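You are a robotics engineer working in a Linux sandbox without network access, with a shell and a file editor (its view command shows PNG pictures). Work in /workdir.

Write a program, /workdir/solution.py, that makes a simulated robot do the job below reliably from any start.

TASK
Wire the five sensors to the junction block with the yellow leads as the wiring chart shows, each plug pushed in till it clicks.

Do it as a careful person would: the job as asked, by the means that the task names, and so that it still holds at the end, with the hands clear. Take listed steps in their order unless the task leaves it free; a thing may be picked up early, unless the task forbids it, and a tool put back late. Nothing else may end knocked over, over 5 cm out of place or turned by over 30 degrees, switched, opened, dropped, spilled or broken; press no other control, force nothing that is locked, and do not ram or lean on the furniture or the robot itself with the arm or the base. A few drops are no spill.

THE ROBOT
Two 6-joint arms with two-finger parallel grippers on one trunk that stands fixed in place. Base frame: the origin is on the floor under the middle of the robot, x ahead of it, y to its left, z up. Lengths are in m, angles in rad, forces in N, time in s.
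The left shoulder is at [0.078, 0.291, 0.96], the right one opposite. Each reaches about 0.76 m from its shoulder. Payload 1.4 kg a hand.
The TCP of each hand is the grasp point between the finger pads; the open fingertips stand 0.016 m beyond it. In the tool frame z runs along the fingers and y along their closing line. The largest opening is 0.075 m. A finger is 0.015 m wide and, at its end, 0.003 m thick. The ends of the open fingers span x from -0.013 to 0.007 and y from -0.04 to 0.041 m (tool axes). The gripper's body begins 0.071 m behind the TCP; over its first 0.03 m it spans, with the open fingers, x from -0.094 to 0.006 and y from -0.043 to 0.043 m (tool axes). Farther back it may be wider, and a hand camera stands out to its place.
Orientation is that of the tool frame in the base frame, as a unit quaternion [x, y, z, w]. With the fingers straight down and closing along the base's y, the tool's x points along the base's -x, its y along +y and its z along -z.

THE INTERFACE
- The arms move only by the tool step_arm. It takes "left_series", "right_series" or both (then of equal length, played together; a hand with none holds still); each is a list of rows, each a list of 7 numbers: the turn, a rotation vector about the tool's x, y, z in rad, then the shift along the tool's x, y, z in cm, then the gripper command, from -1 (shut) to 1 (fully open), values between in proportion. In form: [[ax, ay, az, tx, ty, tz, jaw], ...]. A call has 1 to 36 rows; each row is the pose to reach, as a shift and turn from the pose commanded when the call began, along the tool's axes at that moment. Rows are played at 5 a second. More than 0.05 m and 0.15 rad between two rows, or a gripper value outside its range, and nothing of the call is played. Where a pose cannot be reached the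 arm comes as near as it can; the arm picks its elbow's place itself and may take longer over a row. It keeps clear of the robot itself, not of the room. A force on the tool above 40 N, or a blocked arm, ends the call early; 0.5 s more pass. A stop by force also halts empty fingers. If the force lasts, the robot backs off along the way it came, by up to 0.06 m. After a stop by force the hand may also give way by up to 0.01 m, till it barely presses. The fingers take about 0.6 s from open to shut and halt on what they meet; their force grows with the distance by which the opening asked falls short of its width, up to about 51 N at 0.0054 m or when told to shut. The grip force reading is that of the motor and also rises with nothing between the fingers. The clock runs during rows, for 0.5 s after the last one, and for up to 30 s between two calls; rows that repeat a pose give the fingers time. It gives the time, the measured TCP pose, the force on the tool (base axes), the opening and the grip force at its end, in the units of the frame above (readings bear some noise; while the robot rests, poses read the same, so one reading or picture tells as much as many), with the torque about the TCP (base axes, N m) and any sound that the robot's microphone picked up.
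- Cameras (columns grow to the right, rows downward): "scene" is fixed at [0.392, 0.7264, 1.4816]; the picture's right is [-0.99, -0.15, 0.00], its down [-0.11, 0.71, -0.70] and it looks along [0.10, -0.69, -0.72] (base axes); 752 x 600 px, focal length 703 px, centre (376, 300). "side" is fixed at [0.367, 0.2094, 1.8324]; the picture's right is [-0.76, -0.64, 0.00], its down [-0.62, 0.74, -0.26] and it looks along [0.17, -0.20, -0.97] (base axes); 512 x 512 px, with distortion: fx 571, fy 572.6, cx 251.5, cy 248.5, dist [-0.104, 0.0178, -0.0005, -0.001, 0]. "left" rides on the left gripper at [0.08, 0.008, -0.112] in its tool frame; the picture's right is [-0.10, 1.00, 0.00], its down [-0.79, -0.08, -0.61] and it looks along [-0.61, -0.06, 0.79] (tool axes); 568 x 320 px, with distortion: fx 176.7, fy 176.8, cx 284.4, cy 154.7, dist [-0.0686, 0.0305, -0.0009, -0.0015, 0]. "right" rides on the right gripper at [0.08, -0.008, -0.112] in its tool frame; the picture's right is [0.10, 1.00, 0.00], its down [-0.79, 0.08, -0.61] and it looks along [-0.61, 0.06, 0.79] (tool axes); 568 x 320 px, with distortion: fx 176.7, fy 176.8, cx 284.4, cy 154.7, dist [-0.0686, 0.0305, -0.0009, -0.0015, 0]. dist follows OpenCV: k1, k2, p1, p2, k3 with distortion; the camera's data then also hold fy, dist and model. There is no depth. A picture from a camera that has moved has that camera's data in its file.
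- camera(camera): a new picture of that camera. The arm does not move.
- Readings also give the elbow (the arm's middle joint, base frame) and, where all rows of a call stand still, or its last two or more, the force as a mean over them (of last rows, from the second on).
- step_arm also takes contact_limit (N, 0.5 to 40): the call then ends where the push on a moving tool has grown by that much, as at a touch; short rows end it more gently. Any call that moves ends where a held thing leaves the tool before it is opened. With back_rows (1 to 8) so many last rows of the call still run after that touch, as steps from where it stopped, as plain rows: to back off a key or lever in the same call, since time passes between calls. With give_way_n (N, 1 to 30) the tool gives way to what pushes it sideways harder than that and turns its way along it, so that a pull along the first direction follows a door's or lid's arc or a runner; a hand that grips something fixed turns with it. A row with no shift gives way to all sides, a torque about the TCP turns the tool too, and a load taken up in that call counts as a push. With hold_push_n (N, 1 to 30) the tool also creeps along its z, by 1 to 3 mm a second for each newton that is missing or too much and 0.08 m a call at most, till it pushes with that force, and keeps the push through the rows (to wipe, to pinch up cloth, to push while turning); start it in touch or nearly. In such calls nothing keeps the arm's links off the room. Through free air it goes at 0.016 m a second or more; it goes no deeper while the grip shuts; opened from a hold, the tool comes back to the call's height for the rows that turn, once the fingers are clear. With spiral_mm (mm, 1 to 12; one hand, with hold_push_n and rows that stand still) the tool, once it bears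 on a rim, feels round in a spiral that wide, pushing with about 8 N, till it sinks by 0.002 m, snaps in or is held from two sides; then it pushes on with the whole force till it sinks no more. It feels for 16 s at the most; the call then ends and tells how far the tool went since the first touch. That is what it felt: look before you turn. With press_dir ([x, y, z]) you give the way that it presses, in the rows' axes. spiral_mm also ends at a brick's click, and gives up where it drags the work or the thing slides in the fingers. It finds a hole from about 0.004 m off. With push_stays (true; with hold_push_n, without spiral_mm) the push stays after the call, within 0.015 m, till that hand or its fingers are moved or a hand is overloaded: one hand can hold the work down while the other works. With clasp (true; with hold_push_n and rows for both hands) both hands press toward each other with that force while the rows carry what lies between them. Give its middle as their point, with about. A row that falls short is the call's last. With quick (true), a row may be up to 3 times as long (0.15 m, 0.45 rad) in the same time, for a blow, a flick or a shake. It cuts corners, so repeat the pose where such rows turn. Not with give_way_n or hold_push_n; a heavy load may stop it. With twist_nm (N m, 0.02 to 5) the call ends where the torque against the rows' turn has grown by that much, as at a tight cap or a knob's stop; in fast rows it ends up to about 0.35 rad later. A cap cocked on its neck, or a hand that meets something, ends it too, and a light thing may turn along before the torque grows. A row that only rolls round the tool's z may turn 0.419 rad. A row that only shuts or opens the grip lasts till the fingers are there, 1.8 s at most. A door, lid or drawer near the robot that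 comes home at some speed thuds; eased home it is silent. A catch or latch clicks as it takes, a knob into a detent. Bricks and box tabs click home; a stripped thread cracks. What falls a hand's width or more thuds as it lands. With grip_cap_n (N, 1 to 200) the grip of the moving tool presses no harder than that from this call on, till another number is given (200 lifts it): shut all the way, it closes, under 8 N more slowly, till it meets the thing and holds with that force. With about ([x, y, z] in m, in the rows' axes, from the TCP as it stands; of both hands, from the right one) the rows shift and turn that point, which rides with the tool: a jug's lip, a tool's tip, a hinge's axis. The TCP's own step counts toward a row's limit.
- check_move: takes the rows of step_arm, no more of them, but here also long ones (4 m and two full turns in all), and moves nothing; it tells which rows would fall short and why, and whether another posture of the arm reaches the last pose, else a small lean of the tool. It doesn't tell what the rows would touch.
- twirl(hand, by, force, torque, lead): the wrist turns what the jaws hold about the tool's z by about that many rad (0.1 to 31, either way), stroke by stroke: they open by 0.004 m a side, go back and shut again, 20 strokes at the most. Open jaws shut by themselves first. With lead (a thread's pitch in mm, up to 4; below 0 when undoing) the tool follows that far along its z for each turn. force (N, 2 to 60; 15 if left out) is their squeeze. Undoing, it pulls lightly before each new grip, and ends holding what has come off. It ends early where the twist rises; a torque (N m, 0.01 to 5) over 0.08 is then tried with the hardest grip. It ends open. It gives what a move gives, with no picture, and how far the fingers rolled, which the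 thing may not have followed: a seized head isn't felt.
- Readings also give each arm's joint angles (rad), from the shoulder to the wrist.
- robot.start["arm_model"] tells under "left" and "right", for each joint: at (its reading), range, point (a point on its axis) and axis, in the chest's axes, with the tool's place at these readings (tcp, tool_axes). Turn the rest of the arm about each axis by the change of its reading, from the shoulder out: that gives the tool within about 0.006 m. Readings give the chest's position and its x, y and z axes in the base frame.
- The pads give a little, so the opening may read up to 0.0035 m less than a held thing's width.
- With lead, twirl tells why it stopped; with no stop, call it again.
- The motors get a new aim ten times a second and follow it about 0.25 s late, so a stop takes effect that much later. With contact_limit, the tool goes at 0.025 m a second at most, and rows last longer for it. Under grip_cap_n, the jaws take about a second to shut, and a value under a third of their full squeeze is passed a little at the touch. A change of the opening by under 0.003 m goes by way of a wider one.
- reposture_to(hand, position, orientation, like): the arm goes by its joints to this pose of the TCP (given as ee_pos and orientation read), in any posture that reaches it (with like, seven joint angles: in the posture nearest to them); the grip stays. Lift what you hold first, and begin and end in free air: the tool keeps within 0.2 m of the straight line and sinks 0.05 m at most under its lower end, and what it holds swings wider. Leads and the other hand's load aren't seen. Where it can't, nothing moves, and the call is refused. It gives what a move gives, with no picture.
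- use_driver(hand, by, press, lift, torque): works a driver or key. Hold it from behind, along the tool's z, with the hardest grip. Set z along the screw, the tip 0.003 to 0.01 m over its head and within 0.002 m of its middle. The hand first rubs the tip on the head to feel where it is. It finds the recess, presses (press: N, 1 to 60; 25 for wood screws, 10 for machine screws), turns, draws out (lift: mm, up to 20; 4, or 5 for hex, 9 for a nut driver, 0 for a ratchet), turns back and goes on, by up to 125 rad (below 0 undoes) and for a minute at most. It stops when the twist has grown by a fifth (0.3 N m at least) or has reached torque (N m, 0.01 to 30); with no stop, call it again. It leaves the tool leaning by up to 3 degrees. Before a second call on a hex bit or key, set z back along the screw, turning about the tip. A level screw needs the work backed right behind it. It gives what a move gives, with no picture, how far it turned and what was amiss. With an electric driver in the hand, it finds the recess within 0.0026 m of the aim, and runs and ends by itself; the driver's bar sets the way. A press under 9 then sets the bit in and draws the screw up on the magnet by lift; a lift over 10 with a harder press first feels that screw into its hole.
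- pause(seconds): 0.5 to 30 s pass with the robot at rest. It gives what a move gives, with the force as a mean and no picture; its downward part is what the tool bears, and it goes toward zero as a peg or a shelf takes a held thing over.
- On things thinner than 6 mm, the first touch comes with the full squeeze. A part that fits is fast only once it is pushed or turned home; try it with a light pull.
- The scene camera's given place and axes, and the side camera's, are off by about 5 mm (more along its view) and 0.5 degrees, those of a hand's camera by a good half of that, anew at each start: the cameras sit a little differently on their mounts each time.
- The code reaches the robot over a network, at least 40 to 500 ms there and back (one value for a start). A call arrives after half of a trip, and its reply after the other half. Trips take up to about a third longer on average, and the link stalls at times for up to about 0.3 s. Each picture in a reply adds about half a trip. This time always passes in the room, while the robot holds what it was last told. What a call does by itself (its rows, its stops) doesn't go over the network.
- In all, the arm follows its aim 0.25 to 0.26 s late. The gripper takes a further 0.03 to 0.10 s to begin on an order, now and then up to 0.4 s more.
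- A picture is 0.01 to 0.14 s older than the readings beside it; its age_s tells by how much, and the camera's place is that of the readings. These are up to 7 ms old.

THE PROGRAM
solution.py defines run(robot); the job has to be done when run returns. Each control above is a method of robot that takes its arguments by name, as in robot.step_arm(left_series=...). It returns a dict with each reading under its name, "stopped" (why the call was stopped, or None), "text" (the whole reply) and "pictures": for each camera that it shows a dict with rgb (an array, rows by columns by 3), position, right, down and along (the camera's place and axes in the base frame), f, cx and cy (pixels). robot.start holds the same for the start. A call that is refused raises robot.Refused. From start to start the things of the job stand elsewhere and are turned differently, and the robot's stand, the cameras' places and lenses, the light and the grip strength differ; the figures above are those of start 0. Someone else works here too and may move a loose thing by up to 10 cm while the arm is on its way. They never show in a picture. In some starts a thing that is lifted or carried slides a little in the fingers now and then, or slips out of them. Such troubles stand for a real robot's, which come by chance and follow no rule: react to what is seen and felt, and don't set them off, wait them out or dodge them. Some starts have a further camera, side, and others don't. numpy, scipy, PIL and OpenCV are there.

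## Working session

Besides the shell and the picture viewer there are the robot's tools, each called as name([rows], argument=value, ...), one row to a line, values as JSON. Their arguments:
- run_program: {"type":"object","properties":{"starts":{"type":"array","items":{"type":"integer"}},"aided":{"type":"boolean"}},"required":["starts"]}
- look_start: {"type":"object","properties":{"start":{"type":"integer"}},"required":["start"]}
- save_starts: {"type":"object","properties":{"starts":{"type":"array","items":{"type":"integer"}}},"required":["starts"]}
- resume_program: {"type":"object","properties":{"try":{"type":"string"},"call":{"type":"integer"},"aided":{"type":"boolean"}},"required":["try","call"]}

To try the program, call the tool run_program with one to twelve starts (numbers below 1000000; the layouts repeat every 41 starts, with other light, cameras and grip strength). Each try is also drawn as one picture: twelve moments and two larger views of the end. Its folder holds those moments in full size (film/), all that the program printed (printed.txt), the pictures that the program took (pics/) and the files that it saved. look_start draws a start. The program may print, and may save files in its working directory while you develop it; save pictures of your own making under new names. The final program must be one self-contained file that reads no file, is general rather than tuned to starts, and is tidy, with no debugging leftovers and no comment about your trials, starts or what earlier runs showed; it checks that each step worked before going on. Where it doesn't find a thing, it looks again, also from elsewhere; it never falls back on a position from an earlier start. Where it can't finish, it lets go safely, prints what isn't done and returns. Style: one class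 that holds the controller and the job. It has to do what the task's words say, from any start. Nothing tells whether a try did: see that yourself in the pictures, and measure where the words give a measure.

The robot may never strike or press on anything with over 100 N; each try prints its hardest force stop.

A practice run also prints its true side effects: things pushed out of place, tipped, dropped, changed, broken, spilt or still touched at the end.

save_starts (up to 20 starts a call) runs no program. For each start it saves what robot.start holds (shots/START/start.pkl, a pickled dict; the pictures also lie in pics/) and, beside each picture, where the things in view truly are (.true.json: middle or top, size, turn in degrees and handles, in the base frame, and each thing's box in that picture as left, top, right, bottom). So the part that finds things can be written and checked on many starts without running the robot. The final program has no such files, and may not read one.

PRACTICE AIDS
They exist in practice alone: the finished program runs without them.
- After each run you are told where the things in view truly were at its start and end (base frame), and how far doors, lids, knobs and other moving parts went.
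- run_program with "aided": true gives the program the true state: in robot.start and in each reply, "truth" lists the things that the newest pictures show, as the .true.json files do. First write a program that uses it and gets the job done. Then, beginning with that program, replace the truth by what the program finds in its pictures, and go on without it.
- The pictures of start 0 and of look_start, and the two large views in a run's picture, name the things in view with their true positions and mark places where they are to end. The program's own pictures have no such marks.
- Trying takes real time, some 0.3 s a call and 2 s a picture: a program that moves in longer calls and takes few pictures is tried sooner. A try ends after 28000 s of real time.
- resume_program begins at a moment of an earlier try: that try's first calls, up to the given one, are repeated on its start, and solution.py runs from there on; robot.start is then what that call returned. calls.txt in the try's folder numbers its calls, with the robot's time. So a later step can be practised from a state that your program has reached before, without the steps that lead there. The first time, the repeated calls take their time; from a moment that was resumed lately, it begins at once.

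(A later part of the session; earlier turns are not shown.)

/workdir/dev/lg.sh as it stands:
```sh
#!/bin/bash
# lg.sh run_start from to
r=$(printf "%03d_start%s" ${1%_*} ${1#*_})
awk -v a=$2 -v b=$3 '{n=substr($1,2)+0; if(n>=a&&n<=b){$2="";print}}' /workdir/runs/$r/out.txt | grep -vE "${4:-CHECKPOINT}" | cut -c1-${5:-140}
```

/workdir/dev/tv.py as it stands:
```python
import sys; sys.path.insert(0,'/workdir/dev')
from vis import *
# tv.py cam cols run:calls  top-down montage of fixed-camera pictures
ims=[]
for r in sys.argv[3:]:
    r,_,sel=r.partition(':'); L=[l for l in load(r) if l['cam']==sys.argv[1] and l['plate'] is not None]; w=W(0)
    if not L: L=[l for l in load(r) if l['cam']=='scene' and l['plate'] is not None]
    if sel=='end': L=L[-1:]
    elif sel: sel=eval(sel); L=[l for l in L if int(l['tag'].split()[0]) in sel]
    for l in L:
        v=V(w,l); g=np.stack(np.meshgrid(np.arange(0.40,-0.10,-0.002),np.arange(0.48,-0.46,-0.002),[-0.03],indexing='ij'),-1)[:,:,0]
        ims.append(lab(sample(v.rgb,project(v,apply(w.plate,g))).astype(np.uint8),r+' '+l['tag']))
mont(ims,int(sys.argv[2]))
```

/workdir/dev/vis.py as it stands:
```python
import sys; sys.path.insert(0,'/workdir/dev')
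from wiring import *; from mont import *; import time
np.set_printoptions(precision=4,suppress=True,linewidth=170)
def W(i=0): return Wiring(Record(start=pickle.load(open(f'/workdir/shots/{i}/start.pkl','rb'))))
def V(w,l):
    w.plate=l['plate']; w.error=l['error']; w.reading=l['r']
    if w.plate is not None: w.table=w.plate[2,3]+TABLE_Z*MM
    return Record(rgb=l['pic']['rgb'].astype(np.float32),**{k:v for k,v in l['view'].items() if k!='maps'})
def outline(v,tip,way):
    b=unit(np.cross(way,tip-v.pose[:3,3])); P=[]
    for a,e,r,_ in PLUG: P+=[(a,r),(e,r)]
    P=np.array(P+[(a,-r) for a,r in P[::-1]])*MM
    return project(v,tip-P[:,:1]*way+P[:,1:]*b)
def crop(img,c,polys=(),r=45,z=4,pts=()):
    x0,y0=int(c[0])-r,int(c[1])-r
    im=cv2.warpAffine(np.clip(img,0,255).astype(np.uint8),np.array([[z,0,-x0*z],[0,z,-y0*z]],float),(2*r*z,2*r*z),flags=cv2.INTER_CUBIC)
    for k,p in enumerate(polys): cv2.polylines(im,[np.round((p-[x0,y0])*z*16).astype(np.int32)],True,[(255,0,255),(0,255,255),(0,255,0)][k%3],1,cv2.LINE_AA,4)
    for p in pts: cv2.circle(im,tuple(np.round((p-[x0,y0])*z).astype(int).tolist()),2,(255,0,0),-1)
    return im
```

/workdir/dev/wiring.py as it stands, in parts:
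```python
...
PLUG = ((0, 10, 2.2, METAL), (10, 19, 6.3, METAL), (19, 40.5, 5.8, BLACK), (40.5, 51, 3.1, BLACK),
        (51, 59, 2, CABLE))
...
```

View /workdir/tmp/m.png

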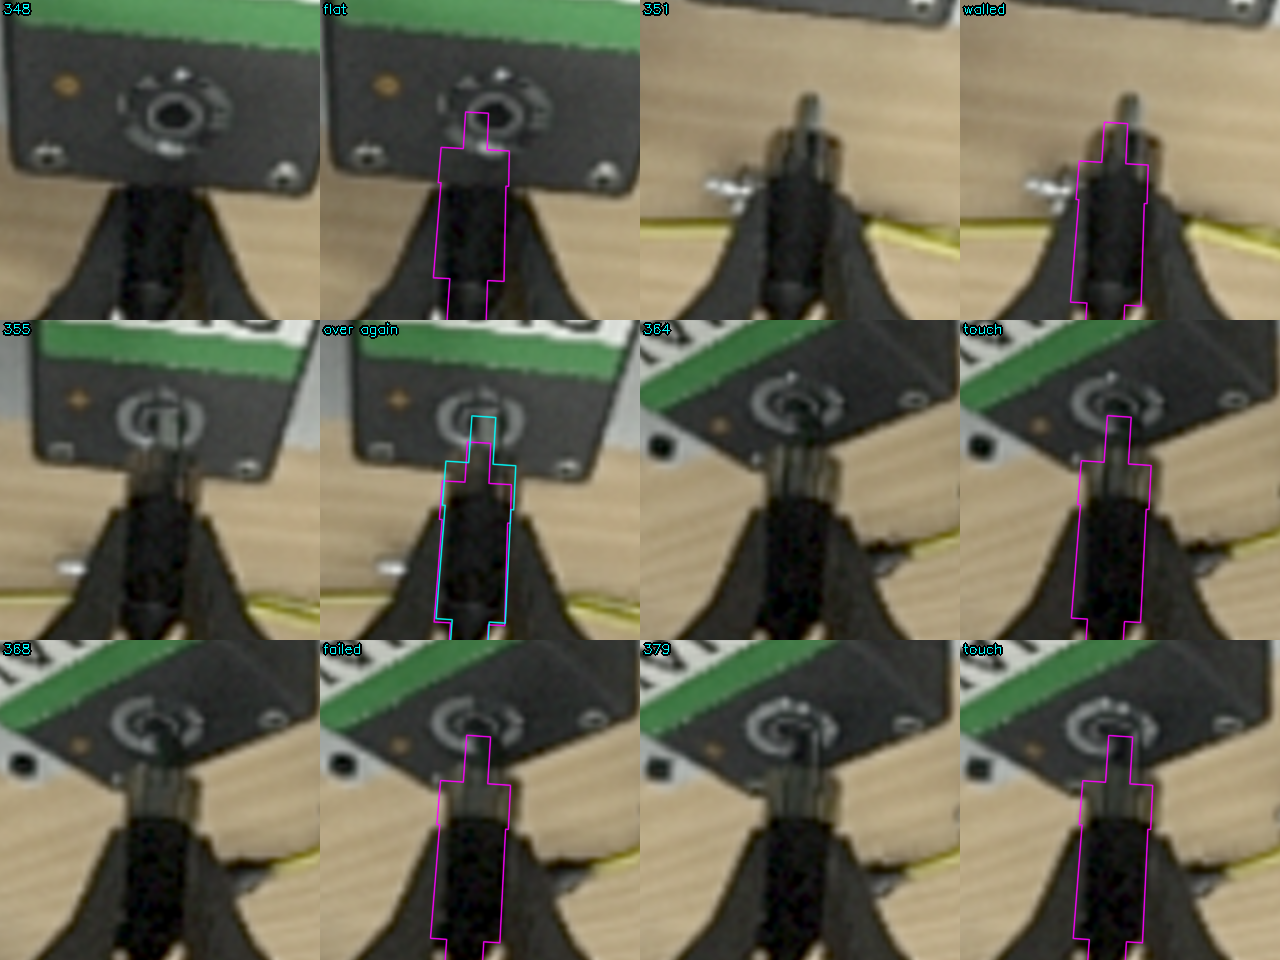

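```bash
cd /workdir && python dev/sm.py 57 28 | cut -c1-110; cat > t61.py <<'E'
import re,glob,sys
import numpy as np
for d in sorted(sum((glob.glob('runs/%03d_start*'%int(a)) for a in sys.argv[1:]),[])):
    cur=None
    for l in open(d+'/out.txt'):
        t=l.split()
        if '] PLUG' in l:
            if cur and 'pv' in cur: print(cur)
            cur=f'{d[-11:-8]}_{d[-2:]} {t[0][1:]:>4} s{t[3]}'+re.search(r"'(l|r)",l)[1]; n=0
        elif cur is None: continue
        elif '] shut' in l and 'o1' not in cur: cur+=' o%.1f'%(1000*float(t[3]))
        elif '] pivot plan' in l: cur+=' '+''.join(t[4:])
        elif '] pivot ' in l:
            g=l.split('[')[-1].split(']')[0].split(); cur+=f' pv{t[3]} '+','.join(g[-3:])
        elif re.search(r'\] (seen|walled|unwalled|again) est',l):
            m=re.search(r'(\w+) est \[([^\]]*)\] (-?\d+) ([\d.]+)',l); x=m[2].split()
            n+=m[1]=='again'
            if n<2: cur+=f' {m[1][0]}({x[0]},{x[2]} {m[3]} {m[4]})'
        elif '] press 4 ' in l: cur+=' p'
        elif 'snap' in l: cur+=' OK'
        elif 'HALFIN' in l: cur+=' LOST'
    if cur and 'pv' in cur: print(cur)
E
python t61.py 57 | cut -c5-
```

```text
== 057_start28
30 P4l 56,291 o12.2 v-1.6 p OK
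84 P8r 163,-256 o12.7 v-1.6 p OK
141 REHANGl 314,-359 o12.3 c
210 P0l 76,-15
217 P2l 96,268 o12.3 v-10. p OK
264 P9r 75,-17 high o12.9 c c
314 P9r 170,-211 o12.3 v-3.6 p p HALFIN
409 S- 63,-315 o13.0 c
444 P9r 172,-380 o12.2 v-4.8 p OK
498 P0r 123,-350 o12.2 c v-1.6 p OK R
562 P7l 112,164 o12.2 c v-3.3 p OK
635 P3r 93,-242 high LEFT o7.2 c
668 P3r 93,-240 o12.3 c v-1.6 p R p p OK
769 P6l 157,277 o12.2 c SHED1 TRAPPED
842 S- 181,281 o12.3
870 REPLUGl 172,342 {heard: pop} c p OK
963 P6l 132,326 o12.2 c v-5.5 p LEFT HALFIN
1056 REPLUGl 135,250 {heard: pop} c p OK
1150 REPLUGl 267,251 {heard: pop} c
1220 P3l 117,260 o13.0
1250 P3l 194,296
1269 S- 196,296 o12.2
1300 P3l 135,343 o12.2 v-1.2 p p p p p OK
1424 S- 137,234 o12.9 c
1464 P6l 171,141 o12.2 c v-3.8 p OK
1527 P1l 208,17 o12.9 v-7.3 p R c p R c p R c p R R R R c p c p R c p R c !if s.calls>getattr(s,'cap',1700): r

26  330 s0r o12.7 s(31.7,18.1 78 0.25) (0,0,0.18) pv3.8 -0.5,-3.1,-5.4 w(5.4,46.4 19 0.23) a(6.4,45.5 21 0.26) p OK
26  390 s7l o12.2 s(36.4,18.7 77 0.32) (7,0,0.28) pv3.2 10.6,-3.3,-2.9 w(8.3,49.6 17 0.2) a(8.9,49.4 18 0.29) p OK
26  438 s4l o12.3 s(32.6,22.1 70 0.34) (4,0,0.18) pv3.8 -1.,-2.8,-3.4 w(3.3,46.9 11 0.24) a(4.4,47. 12 0.29) p OK
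26  495 s8r o12.5 s(30.4,20.5 72 0.35) (8,0,0.28) pv3.2 3.2,-2.1,-2.4 w(10.9,43.1 29 0.18) a(11.,42.6 30 0.28) p OK
26  540 s3r o12.5 s(32.5,21.1 72 0.35) (2,0,0.18) pv3.8 0.1,-4.3,-4.3 w(4.6,48.6 19 0.21) a(5.2,47.9 20 0.25) p OK
26  593 s6l o12.3 s(31.5,20.8 72 0.32) (5,0,0.28) pv7.2 -2.1,-3.6,-3.7 w(8.8,43.9 24 0.2) a(10.1,44. 26 0.29) p OK
26  761 s2l o12.5 s(30.8,20.7 72 0.33) (2,0,0.18) pv3.8 3.7,-2.8,-3.6 w(6.,47. 24 0.18) a(7.5,46.1 27 0.25) p OK
26  808 s9r o12.5 s(32.3,19.9 74 0.33) (9,0,0.28) pv3.2 4.7,-2.4,-1.6 w(10.,44.9 25 0.2) a(11.7,43.8 28 0.25) p OK
26  870 s1r o12.3 s(32.8,21.1 72 0.33) (1,0,0.18) pv3.8 -0.9,-3.3,-4. w(5.3,48.3 18 0.21) a(6.1,47.6 20 0.24) p OK
26  927 s5l o12.5 s(33.7,12.9 85 0.3) (5,0,0.28) pv4.4 4.8,-4.,-6.2 w(3.9,47.3 16 0.21) a(4.9,47.4 18 0.29) p OK
27   28 s0r o12.2 s(33.3,18.1 77 0.33) (0,0,0.48) pv3.2 3.7,0.1,-5.1 w(12.7,42.8 28 0.2) a(15.8,41.6 33 0.26) p OK
27   87 s7l o12.2 s(33.,22.4 70 0.29) (7,0,0.38) pv3.2 1.2,-3.7,-3. w(9.7,45.8 21 0.23) a(10.8,46. 22 0.3) p OK
27  136 s4l o12.2 s(32.4,21.9 72 0.31) (3,0,0.48) pv4.4 -0.7,-2.5,-3.1 w(13.7,41.7 26 0.27) a(16.7,41.1 31 0.25) p OK
27  197 s8r o12.5 s(33.9,21.4 75 0.35) (8,0,0.38) pv2.6 3.6,-1.5,-4.9 w(8.6,48.6 22 0.2) a(9.7,48.8 23 0.28) p OK
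27  253 s3r o12.8 s(37.8,16.6 83 0.26) (2,0,0.38) pv3.2 8.5,-1.1,-1.8 w(13.9,46.1 22 0.27) a(14.3,46.8 22 0.29) p OK
27  321 s6l o12.2 s(32.2,21.6 73 0.31) (5,0,0.38) pv5.6 0.7,-0.9,-1. w(15.1,43.6 31 0.22) a(15.6,43.5 32 0.29) p OK
27  414 s2l o12.8 s(31.2,19.2 77 0.31) (2,0,0.38) pv2.6 6.3,1.4,-4.8 w(8.7,45.3 24 0.19) a(10.5,44.5 27 0.26) p OK
27  472 s9r o12.5 s(34.8,21.5 75 0.34) (9,0,0.38) pv3.2 0.5,-3.9,-4.9 w(8.2,50. 20 0.21) a(10.1,49.9 22 0.3) p OK
27  566 s1r o12.2 s(31.,15.3 82 0.29) (1,0,0.38) pv3.8 2.9,1.,0.5 w(13.3,35.4 21 0.19) a(17.,35.2 28 0.2) p OK
27  642 s5l o12.8 s(31.3,22.6 72 0.33) (5,0,0.38) pv3.8 0.9,-1.9,-2.4 w(11.,44.3 28 0.21) a(11.6,44.2 29 0.3) p OK
28   30 s4l o12.2 s(34.7,19.4 75 0.28) (4,0,0.18) pv4.4 0.9,-2.,-1.6 w(6.8,47.7 12 0.25) a(7.6,47.3 13 0.3) p OK
28   84 s8r o12.7 s(30.4,19.9 73 0.35) (8,0,0.28) pv3.2 1.8,-2.5,-1.6 w(8.6,42.4 22 0.19) a(9.2,42.4 23 0.31) p OK
28  217 s2l o12.3 s(32.,20.4 73 0.28) (1,0,0.18) pv3.2 9.1,1.1,-10. w(-2.8,48.1 8 0.21) a(-0.4,48.5 12 0.22) p OK
28  314 s9r o12.3 s(28.6,21.8 69 0.32) (9,0,0.28) pv8.4 1.2,-3.5,-3.6 w(7.1,37.9 20 0.14) a(12.8,37.1 31 0.2) p p LOST
28  444 s9r o12.2 s(35.,23.8 69 0.32) (9,0,0.38) pv7.2 3.1,1.6,-4.8 w(10.6,46.4 23 0.23) a(11.3,46. 24 0.33) p OK
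28  498 s0r o12.2 s(31.8,20.8 72 0.29) (0,0,0.18) pv3.8 1.4,-1.3,-1.6 w(8.9,43.3 25 0.17) a(8.7,42.9 25 0.25) p OK
28  562 s7l o12.2 s(29.4,20.6 71 0.33) (7,0,0.28) pv7.2 -1.7,-3.2,-3.3 w(9.7,43.6 22 0.24) a(11.,42.9 25 0.33) p OK
28  668 s3r o12.3 s(33.1,22.5 70 0.32) (3,0,0.18) pv3.8 -0.1,-1.3,-1.6 w(6.9,46.7 17 0.18) a(7.5,46.1 18 0.26) p p p OK
28  963 s6l o12.2 s(30.9,20.2 73 0.3) (5,0,0.28) pv5.6 4.6,3.3,-5.5 w(5.9,46. 15 0.15) a(11.,42.8 25 0.23) p LOST p OK
28 1300 s3l o12.2 s(31.8,25.5 65 0.26) (3,0,0.18) pv2.6 17.9,-0.8,-1.2 w(6.8,46.4 10 0.11) a(14.,40.6 24 0.16) p p p p p OK
28 1464 s6l o12.2 s(30.3,20.8 71 0.34) (6,0,0.28) pv5.0 5.8,-4.,-3.8 w(8.6,46. 22 0.24) a(9.6,45.7 24 0.34) p OK
28 1527 s1l o12.9 s(29.5,21.8 69 0.26) (1,0,0.18) pv2.0 21.8,10.9,-7.3 w(-3.3,50.8 4 0.15) a(1.4,47.3 12 0.18) p p p p p p p
29   86 s0r o12.6 s(30.7,17.6 78 0.29) (0,0,0.28) pv3.8 0.2,-4.2,-5.3 w(2.7,42.4 15 0.16) a(6.7,43.6 21 0.24) p OK
29  140 s7l o12.4 s(31.4,20.5 72 0.33) (7,0,0.18) pv3.2 1.5,-1.7,-2.3 w(5.7,45.2 15 0.18) a(7.5,45. 18 0.28) p OK
29  196 s4l o12.4 s(33.2,21.4 72 0.29) (4,0,0.28) pv3.2 3.3,-2.4,-1.7 w(8.1,47.2 16 0.19) a(8.2,46.1 16 0.27) p p OK
29  281 s8r o12.4 s(30.2,19.7 73 0.29) (8,0,0.28) pv3.8 2.7,-1.9,-2.1 w(9.1,41.8 26 0.18) a(9.6,41.7 27 0.27) p OK
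29  331 s3r o12.4 s(31.1,20.8 72 0.3) (2,0,0.18) pv3.8 3.2,-1.6,-2.4 w(7.,44.3 23 0.19) a(8.3,44.5 25 0.25) p OK
29  411 s6l o12.4 s(33.5,20.3 74 0.27) (5,0,0.28) pv3.2 3.8,-2.8,-2.2 w(9.2,45.9 18 0.17) a(10.6,47.5 19 0.25) p OK
29  544 s2l o12.4 s(31.3,21. 72 0.31) (2,0,0.18) pv3.2 2.1,0.3,-0.8 w(8.8,46.3 22 0.2) a(11.2,43.8 28 0.24) p p OK
29  613 s9r o12.4 s(32.2,13.2 84 0.23) (9,0,0.28) pv3.8 0.9,-1.8,-2. w(9.7,42.4 27 0.2) a(11.,42.7 29 0.25) p OK
29  661 s1r o12.4 s(32.2,20.9 72 0.32) (1,0,0.28) pv3.2 3.2,-0.7,-6.4 w(4.5,45.9 16 0.19) a(5.7,46.4 18 0.22) p OK
29  775 s5l o12.4 s(32.3,21.1 72 0.27) (5,0,0.28) pv3.2 4.5,-2.8,-2.6 w(9.,46.1 19 0.17) a(8.8,46.6 19 0.27) p OK
30   30 s4l o12.5 s(32.7,22.2 70 0.31) (3,0,0.48) pv2.6 5.6,-2.6,-3.3 w(12.7,43.4 27 0.26) a(14.7,43.6 29 0.28) p OK
30   78 s8r o12.5 s(28.7,19.8 72 0.38) (8,0,0.28) pv4.4 1.9,1.,-0.1 w(12.9,37.2 32 0.15) a(13.5,36.2 35 0.25) p OK
30  127 s0r o12.5 s(31.,22.1 70 0.34) (0,0,0.48) pv3.2 3.2,0.2,-0.3 w(17.3,36.8 34 0.2) a(18.,36. 36 0.25) p OK
30  196 s7l o12.5 s(31.3,18.8 76 0.3) (7,0,0.38) pv3.8 1.4,-1.9,-1.7 w(12.6,42.6 30 0.2) a(13.1,41.9 31 0.27) p OK
30  250 s3r o13.0 s(30.8,22.4 72 0.35) (2,0,0.38) pv2.6 3.3,-3.7,-4.2 w(8.3,44.4 22 0.2) a(10.2,43.7 25 0.24) p OK
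30  311 s6l o12.7 s(32.6,19.4 78 0.33) (5,0,0.38) pv3.2 2.3,-1.3,-5.1 w(7.4,48.4 22 0.25) a(8.3,48.5 23 0.29) p OK
30  552 s1r o12.5 s(28.4,24.7 63 0.29) (1,0,0.38) pv5.6 1.1,-2.6,-3.6 w(12.1,38.9 27 0.19) a(11.2,38.5 25 0.24) p OK
31   37 s4l o12.4 s(33.8,21.8 72 0.29) (4,0,0.18) pv3.2 4.9,-2.1,-4.5 w(4.,48.1 15 0.2) a(5.6,48.8 17 0.24) p p p OK
31  115 s8r o12.4 s(30.7,19.6 74 0.27) (8,0,0.18) pv3.2 12.4,-1.3,-1.1 w(8.,42.2 21 0.17) a(9.9,42.2 24 0.21) p OK
31  174 s2l o12.4 s(28.5,20.3 71 0.28) (1,0,0.18) pv3.2 9.5,1.6,0.5 w(11.3,37.9 30 0.14) a(15.2,36.8 38 0.19) p OK
31  222 s9r o12.4 s(35.4,22.3 72 0.26) (9,0,0.28) pv3.2 3.5,-0.8,-0.7 w(10.,46. 15 0.23) a(11.2,46.5 17 0.25) p OK
31  280 s0r o12.4 s(30.8,19.8 73 0.31) (0,0,0.28) pv3.2 5.3,-2.8,-3.5 w(7.9,43.5 20 0.2) a(9.2,43. 23 0.2) p OK
31  348 s7l o12.4 s(35.8,19.4 76 0.26) (7,0,0.28) pv3.8 4.1,-3.3,-3.4 w(5.4,46.1 11 0.18) a(6.9,46. 13 0.26) p OK
31  401 s3r o12.4 s(31.1,20.3 73 0.29) (3,0,0.18) pv3.8 2.3,0.4,-0.1 w(10.,43.4 23 0.1) a(10.7,42.5 25 0.2) p OK
31  460 s6l o12.4 s(32.,19.5 74 0.26) (5,0,0.18) pv4.4 0.1,-3.3,-4.7 w(4.1,45.2 20 0.15) a(6.4,43.6 25 0.2) p OK
31  507 s1l o12.4 s(30.9,19. 75 0.25) (1,0,0.18) pv3.2 5.4,0.4,-4.5 w(2.9,43.8 10 0.18) a(6.6,44.1 16 0.25) p p OK
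31  628 s5l o12.4 s(30.3,21.3 70 0.28) (5,0,0.18) pv3.8 1.1,-1.9,-1.9 w(7.2,43.1 24 0.15) a(9.8,43. 28 0.23) p OK
32   28 s0r o12.4 s(34.5,13.2 85 0.27) (0,0,0.38) pv3.2 8.7,-2.7,-3.2 w(11.5,44.6 25 0.23) a(11.8,44.4 25 0.24) p OK
32   81 s7l o12.4 s(32.2,21.8 71 0.25) (7,0,0.38) pv2.6 7.5,-2.4,-1.9 w(11.2,45.3 24 0.19) a(12.,44.6 26 0.25) p OK
32  124 s3r o12.4 s(32.,21.1 72 0.31) (3,0,0.38) pv3.2 4.1,-3.8,-3.2 w(9.8,44.7 23 0.25) a(11.4,44.1 26 0.26) p OK
32  282 s6l o12.4 s(34.,20.4 74 0.27) (5,0,0.38) pv4.4 0.1,-3.7,-4.1 w(10.,46.9 21 0.23) a(10.4,46.7 22 0.28) p OK
32  329 s1r o12.4 s(27.6,19.7 72 0.28) (1,0,0.38) pv3.8 0.9,-3.5,-2.9 w(8.9,38.8 23 0.16) a(10.9,37.7 27 0.18) p OK
32  393 s5l o12.4 s(29.3,18.8 74 0.27) (5,0,0.38) pv4.4 2.1,-1.4,-1.6 w(11.6,39.2 30 0.19) a(13.3,38.6 33 0.24) p OK
32  508 s4l o12.2 s(33.,21.2 72 0.28) (4,0,0.6) pv3.2 -0.1,-2.4,-2.6 w(17.8,38.8 35 0.22) a(18.7,38.4 37 0.26) p OK
32  601 s8r o12.2 s(32.9,21.1 72 0.29) (8,0,0.38) pv3.8 1.5,-3.,-2.6 w(11.5,44.8 25 0.23) a(12.3,43.8 27 0.29) p OK
32  649 s2l o12.8 s(32.3,24.2 70 0.29) (2,0,0.38) pv3.2 0.5,-3.7,-4.6 w(10.1,46.6 23 0.18) a(11.,46.5 24 0.26) p OK
32  726 s9r o12.6 s(31.5,22. 73 0.35) (9,0,0.38) pv2.6 6.2,-1.8,-2.9 w(9.8,45.8 25 0.23) a(12.1,45.4 28 0.27) p OK
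33   28 s0r o12.2 s(30.7,19.2 74 0.28) (0,0,0.38) pv3.2 2.6,-3.8,-3.8 w(9.2,41.9 25 0.2) a(10.6,41.7 27 0.22) p OK
33   78 s7l o12.6 s(32.2,20.1 74 0.24) (7,0,0.38) pv3.2 0.9,-1.3,-0.9 w(12.1,42.5 27 0.17) a(13.1,41.8 29 0.24) p OK
33  122 s3r o12.6 s(29.9,18.6 75 0.28) (3,0,0.38) pv3.8 0.8,-1.1,-2.3 w(11.8,38.2 27 0.23) a(12.6,38.1 28 0.25) p OK
33  213 s6l o12.6 s(32.4,19.9 74 0.3) (5,0,0.38) pv3.2 2.5,-1.4,-1.6 w(11.4,42.3 26 0.18) a(13.,41.9 29 0.23) p OK
33  270 s1r o12.6 s(31.6,20.5 73 0.29) (1,0,0.38) pv3.2 -0.7,-3.3,-3.6 w(9.7,43.7 22 0.16) a(6.8,42.8 18 0.22) p OK
33  333 s5l o12.2 s(33.,21.4 72 0.25) (5,0,0.38) pv3.8 0.,-2.5,-2.3 w(10.7,44.9 23 0.19) a(13.5,42.5 29 0.25) p p OK
33  443 s4l o12.6 s(32.8,18. 78 0.26) (8,0,0.38) pv3.2 4.2,-1.8,-5.4 w(8.8,44.8 23 0.21) a(9.,45. 24 0.25) p OK
33  496 s8r o12.2 s(29.8,18.3 75 0.27) (8,0,0.38) pv3.2 4.1,-0.7,-1.6 w(12.,40. 32 0.18) a(12.,39.8 32 0.23) p OK
33  549 s2l o12.9 s(30.6,22.3 72 0.29) (2,0,0.38) pv2.6 5.1,-1.4,-2.4 w(11.3,43.4 28 0.23) a(11.9,43. 29 0.24) p OK
33  623 s9r o12.6 s(31.7,20.5 73 0.27) (9,0,0.38) pv3.2 2.7,-1.7,-1.8 w(11.3,43. 26 0.22) a(12.8,42.4 29 0.26) p OK
```

```bash
cd /workdir && dev/lg.sh 57_28 1560 1600 'CHECKPOINT|est' 100 | head -30; grep -h "press " runs/057_start{26,27,29,30,31,32,33}/out.txt | sed 's/[][]/ /g' | awk '{d=sqrt($5*$5+$6*$6); if(d>m)m=d; if($7<z)z=$7; if(d>6)print} END{print m,z}'; dev/lg.sh 57_30 365 560 'CHECKPOINT|gentle|landed|est' 190 | head -70
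```

```text
[1565  press 4 [-1.5 1.5 -5.9] [-0.5 0.9 1.9]
[1566  press 9 [ -9.2 8.5 -13.7] [ 1. -0.4 1.6]
[1567  press 15 [-20.8 18.8 -27.1] [ 2.1 -1.2 3.3]
[1568  press 16 [-22.9 19.6 -28.4] [-2.6 1.5 13.7]
[1569  >> step_arm left hand out of reach, approached as far as the arm can: row 5 (row 5: the arm w
[1570  press 16 [-17.9 16.7 -26.1] [ 2.2 -1.2 2.4]
[1571  press 17 [-19.3 17.8 -28.5] [-0.2 2.1 13.8]
[1572  press 17 [-18.8 14. -28.1] [ 0.9 -3. 15.5]
[1573  press 20 [-20.5 15.6 -28.9] [ 0.4 1.3 18.9]
[1575  press 1 [-17.4 15. -26.7] [ 2.4 -2. 0.9]
[1576  CLEAR 0.9
[1595  press 4 [-6.2 2.8 -9.6] [-1.2 1.6 0.2]
[1596  press 9 [-17.2 10.8 -21.3] [ 0.4 -0.9 1.8]
[1597  press 15 [-22.7 16.7 -27.8] [ 2.2 -2.5 8.7]
[1598  press 16 [-24.8 17.1 -28.2] [-2.5 0.4 16.7]
[1599  >> step_arm left hand out of reach, approached as far as the arm can: row 5 (row 5: the arm w
[1600  press 16 [-20.8 14.5 -26.6] [-0.1 0.9 1.7]
 383 479s  press 15   -6.   -1.3 -14.8   -0.2 -0.3 12.9 
 384 480s  press 19   -7.1  -1.  -15.7   -0.2  2.4 18.4 
 921 1289s  press 19   -6.   -1.5 -14.4    0.2  1.4 15.6 
 70 139s  press 9  -6.3  2.  -9.    -1.4 -1.7  8.  
 71 141s  press 15   -9.4   2.2 -13.9    3.   2.2 10.3 
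 72 142s  press 19  -10.7   2.3 -16.4    2.2  2.2 17.  
 248 455s  press 19   -7.4   0.2 -15.6    2.7  1.3 19.2 
 714 1198s  press 20   -6.3  -1.1 -13.5    1.   1.1 19.5 
 762 1268s  press 20   -6.6  -1.8 -18.7    0.7  1.3 19.9 
 258 462s  press 15  -5.8  3.6 -4.3    0.5 -2.4 13.3 
 605 1047s  press 16  -4.4  5.  -8.6    0.5  1.1 13.6 
 606 1049s  press 19   -5.4   7.2 -11.6    0.4 -1.  17.8 
 819 1434s  press 19   -6.9   0.7 -12.3    3.8 -0.8 18.1 
 72 137s  press 19   -6.2  -1.3 -14.7    3.2 -1.3 17.7 
 121 217s  press 19   -7.1  -0.9 -15.6    0.8 -0.2 16.6 
 242 393s  press 15  -6.  -4.  -9.1    1.8  0.3 10.6 
 243 394s  press 16   -7.3  -1.7 -13.6   -1.8  0.5 13.4 
 244 396s  press 19  -10.1  -4.1 -16.7    1.4 -0.9 18.3 
 366 570s  press 16   -5.9  -1.1 -13.9   -2.4  0.4 15.6 
 367 572s  press 19   -7.5  -3.2 -16.2    2.1  0.1 19.6 
 159 321s  press 19   -7.3  -0.5 -12.7    1.7  1.8 16.9 
 214 440s  press 15  -6.   2.  -8.1    1.  -1.2  8.9 
 215 442s  press 16   -6.7   2.3 -12.     0.8  1.  11.4 
 216 444s  press 19   -8.5   4.1 -15.     1.3 -2.4 16.2 
 342 657s  press 15   -5.9  -1.5 -12.6   -0.5 -0.6  9.7 
 343 658s  press 19   -7.5  -2.9 -14.5    1.8  3.2 17.1 
 444 841s  press 19   -6.5  -4.1 -14.4    1.4  1.8 17.6 
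 573 1081s  press 19   -6.6   0.  -10.5    1.4 -1.5 16.5 
 255 478s  press 19   -6.3   0.8 -12.8   -0.4  0.3 19.9 
 410 726s  press 19   -8.1  -1.6 -12.4    0.6  0.9 18.1 
10.9444 -18.7
[365  press 15 [ -4.6 -2.6 -10.1] [ 2.6 -0.2 10.2]
[366  >> step_arm heard: snap
[366  press 16 [ -5.9 -1.1 -13.9] [-2.4 0.4 15.6]
[367  press 19 [ -7.5 -3.2 -16.2] [ 2.1 0.1 19.6]
[373  survey 2 sure 2s
[373  SHIFT [ 0.2441 0.3536 -0.0255] left (yaw=(3.391592653589793), tilt=0, lean=(0.38), back=0.028, radius=0.0065, toe=-0.0, cost=(0.9411059388817843)) [ 0.11 0.3 -0.0255] [0.2636 0.9646 0.
[375  look left False [0. 0.] [ 0. 0. -0.] [-0. 0. -0.]
[375  pick fit [ 0.2498 0.3515 -0.0255] [-0.1872 0.9823 0. ] 0.76
[376  >> step_arm stopped in row 3 (left hand): the force on the tool passed its limit at 40 N (the readings are from after the stop); the commanded pose is now the measured one
[379  look left False [0. 0.] [ 0. 0. -0.] [-0. 0. -0.]
[379  pick fit [ 0.2549 0.3499 -0.0255] [-0.1805 0.9836 0. ] 0.6222
[382  survey 2 sure 1s
[382  SHIFT [ 0.2549 0.3499 -0.0255] left (yaw=(3.391592653589793), tilt=0.4, lean=(0.38), back=0.017, radius=0.0065, toe=-0.0024000000000000002, cost=(1.3411059388817843)) [ 0.085 0.3 -0.02
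[384  look left False [0. 0.] [ 0. -0. -0.] [ 0. 0. -0.]
[384  pick fit [ 0.2475 0.3499 -0.0255] [-0.1946 0.9809 0. ] 0.7199
[386  look left False [0. 0.] [ 0. -0. -0.] [ 0. 0. -0.]
[386  pick fit [ 0.2468 0.3458 -0.0255] [-0.2042 0.9789 0. ] 0.4573
[391  pushed [ 0. 0.9 -1.7] [-0. 0.2 0.3]
[393  shut 0.0125 30.6 [-1.4 0.4 -1.4] [-0.1 0.5 0.2]
[402  survey 2 sure 2s
[402  PLUG 2 [ 0.0794 0.3154 -0.0255] [-0.5054 0.8629 0. ] ('left', (0.0), 0.12, (0.0))
[404  pick fit [ 0.0798 0.3135 -0.0255] [-0.545 0.8385 0. ] 0.3573
[406  pick fit [ 0.0838 0.3175 -0.0255] [-0.7165 0.6976 0. ] 0.2108
[406  CLEAR 0.3
[423  survey 2 sure 2s
[423  PLUG 2 [ 0.0798 0.3135 -0.0255] [-0.545 0.8385 0. ] ('left', (0.0), 0.12, (0.0))
[425  pick fit [ 0.0797 0.3136 -0.0255] [-0.5355 0.8445 0. ] 0.4112
[427  pick fit [ 0.0851 0.3167 -0.0255] [-0.7362 0.6768 0. ] 0.2088
[427  CLEAR 0.4
[454  survey 6 sure 3s
[454  SHIFT [ 0.0797 0.3136 -0.0255] left (yaw=(0.0), tilt=0, lean=(0.0), back=0.017, radius=0.0065, toe=-0.0, cost=(0.0)) [ 0.085 0.38 -0.0255] [0.0049 1. 0. ]
[456  pick fit [ 0.0797 0.3133 -0.0255] [-0.5032 0.8641 0. ] 0.3667
[458  pick fit [ 0.0852 0.3198 -0.0255] [-0.7927 0.6096 0. ] 0.2019
[458  CLEAR 0.2
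[485  survey 6 sure 4s
[485  REHANG [ 0.0797 0.3133 -0.0255] 'right' [ 0.2033 -0.1834 -0.0255]
[487  look right False [14. 22.] [ 0. 0. -0.] [-0. 0. 0.]
[487  pick fit [ 0.2035 -0.1831 -0.0255] [-0.075 -0.9972 0. ] 0.7734
[489  look right False [0. 4.] [ 0. 0. -0.] [-0. 0. 0.]
[489  pick fit [ 0.203 -0.1823 -0.0255] [-0.0534 -0.9986 0. ] 0.5363
[495  pushed [-0.4 -0.4 -3.5] [-0.1 0.2 -0. ]
[497  shut 0.013 50.0 [-1.2 -1.2 -4.8] [-0. 0.4 -0.1]
[498  hoist [ 0.085 -0.26 -0.0255]
[498  CLEAR 0.0
[544  ASIDE [ 0.1079 -0.2923 -0.016 ] 0.013
[552  survey 2 sure 2s
[552  PLUG 1 [ 0.1186 -0.3023 -0.0255] [ 0.4519 -0.8921 0. ] ('right', (0.0), 0.35, (0.0))
[555  look right False [18. 59.] [ 0. -0. -0.] [ 0. -0. 0.]
[555  pick fit [ 0.1143 -0.3005 -0.0255] [ 0.4454 -0.8953 0. ] 0.3861
[557  look right False [20. 57.] [0. 0. 0.] [ 0. -0. 0.]
[557  pick fit [ 0.1165 -0.2994 -0.0255] [ 0.3534 -0.9355 0. ] 0.3787
```

```bash
cd /workdir && python dev/sm.py 57 30 | cut -c1-110 | tail -28; dev/lg.sh 57_30 600 800 'CHECKPOINT|gentle|landed|est|look|pick fit|press|survey' 230 | sed 's/radius.*)) //' | head -20; python dev/tv.py scene 2 '57_30:range(600,700)' 
```

```text
423 P2l 80,314 c
454 S- 80,314 c
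485 REHANGr 80,313 o13.0 c
552 P1r 119,-302 o12.5 c v-3.6 p OK
614 S- 130,-327 o12.5 c
645 S- 138,-36 o12.5 c c
690 S- 130,-116 o12.5 c c
736 S- 141,-98
743 S- 138,-99 o12.3 c c
788 S- 137,-113 o12.5 c c
832 S- 130,-100 o12.5 c c
877 S- 132,-101 c
899 S- 127,-107 c
929 S- 131,-106 o12.5 c c
974 S- 120,-139 o13.0 c c
1018 S- 105,-134 o12.5 c c
1062 S- 188,-153 o12.3 c c
1109 S- 90,-178 o13.2 c c
1153 S- 118,-136 o12.7 c c
1198 S- 91,-168 o8.3 c
1229 S- 127,-138 o13.2 c c
1276 S- 108,-156 c
1296 S- 108,-156 o13.0 c c
1340 S- 169,-142 o12.3 c c
1385 S- 98,-177 o13.0 c c
1430 S- 178,-134 o13.0 c c
1473 S- 108,-166 o13.0 c c
1518 S- 154,-108 o12.5 c c [1564 2341s
[607  >> step_arm heard: snap
[614  SHIFT [ 0.1302 -0.3269 -0.0255] right (yaw=(3.141592653589793), tilt=-0.3, lean=(0.0), back=0.028, [ 0.085 -0.14 -0.0255] [-0.0049 -1. 0. ]
[624  shut 0.0125 30.5 [-0.9 -0.8 -2.9] [-0.4 0.3 0.5]
[630  CLEAR 1.0
[645  SHIFT [ 0.1382 -0.0355 -0.0255] right (yaw=(2.891592653589793), tilt=-0.55, lean=(-0.13), back=0.017, [ 0.11 -0.14 -0.0255] [ 0.254 -0.9672 0. ]
[656  shut 0.0125 41.7 [ 3.1 0.6 -5.5] [ 0.5 -0.6 0.5]
[657  CLEAR 1.2
[675  CLEAR 1.6
[690  SHIFT [ 0.1297 -0.1159 -0.0255] right (yaw=(0.0), tilt=0, lean=(0.13), back=0.036, [ 0.085 -0.14 -0.0255] [-0.0049 -1. 0. ]
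[703  shut 0.0125 31.7 [ 0.6 0.4 -2.2] [ 0. -0.1 0.1]
[704  CLEAR 1.2
[721  CLEAR 1.0
[736  SHIFT [ 0.141 -0.0976 -0.0255] right (yaw=(0.0), tilt=0, lean=(0.13), back=0.028, [ 0.085 -0.14 -0.0255] [-0.0049 -1. 0. ]
[743  SHIFT [ 0.1376 -0.099 -0.0255] right (yaw=(3.141592653589793), tilt=-0.3, lean=(-0.13), back=0.017, [ 0.085 -0.14 -0.0255] [-0.0049 -1. 0. ]
[755  shut 0.0123 29.5 [ 4.2 1.9 -7.4] [ 0.2 -0.9 0.1]
[756  CLEAR 0.6
[773  CLEAR 1.0
[788  SHIFT [ 0.1366 -0.113 -0.0255] right (yaw=(0.0), tilt=0, lean=(0.13), back=0.036, [ 0.085 -0.14 -0.0255] [-0.0049 -1. 0. ]
[799  shut 0.0125 30.5 [ 0.6 0.3 -1.7] [ 0. -0.3 0.2]
[800  CLEAR 1.1
```

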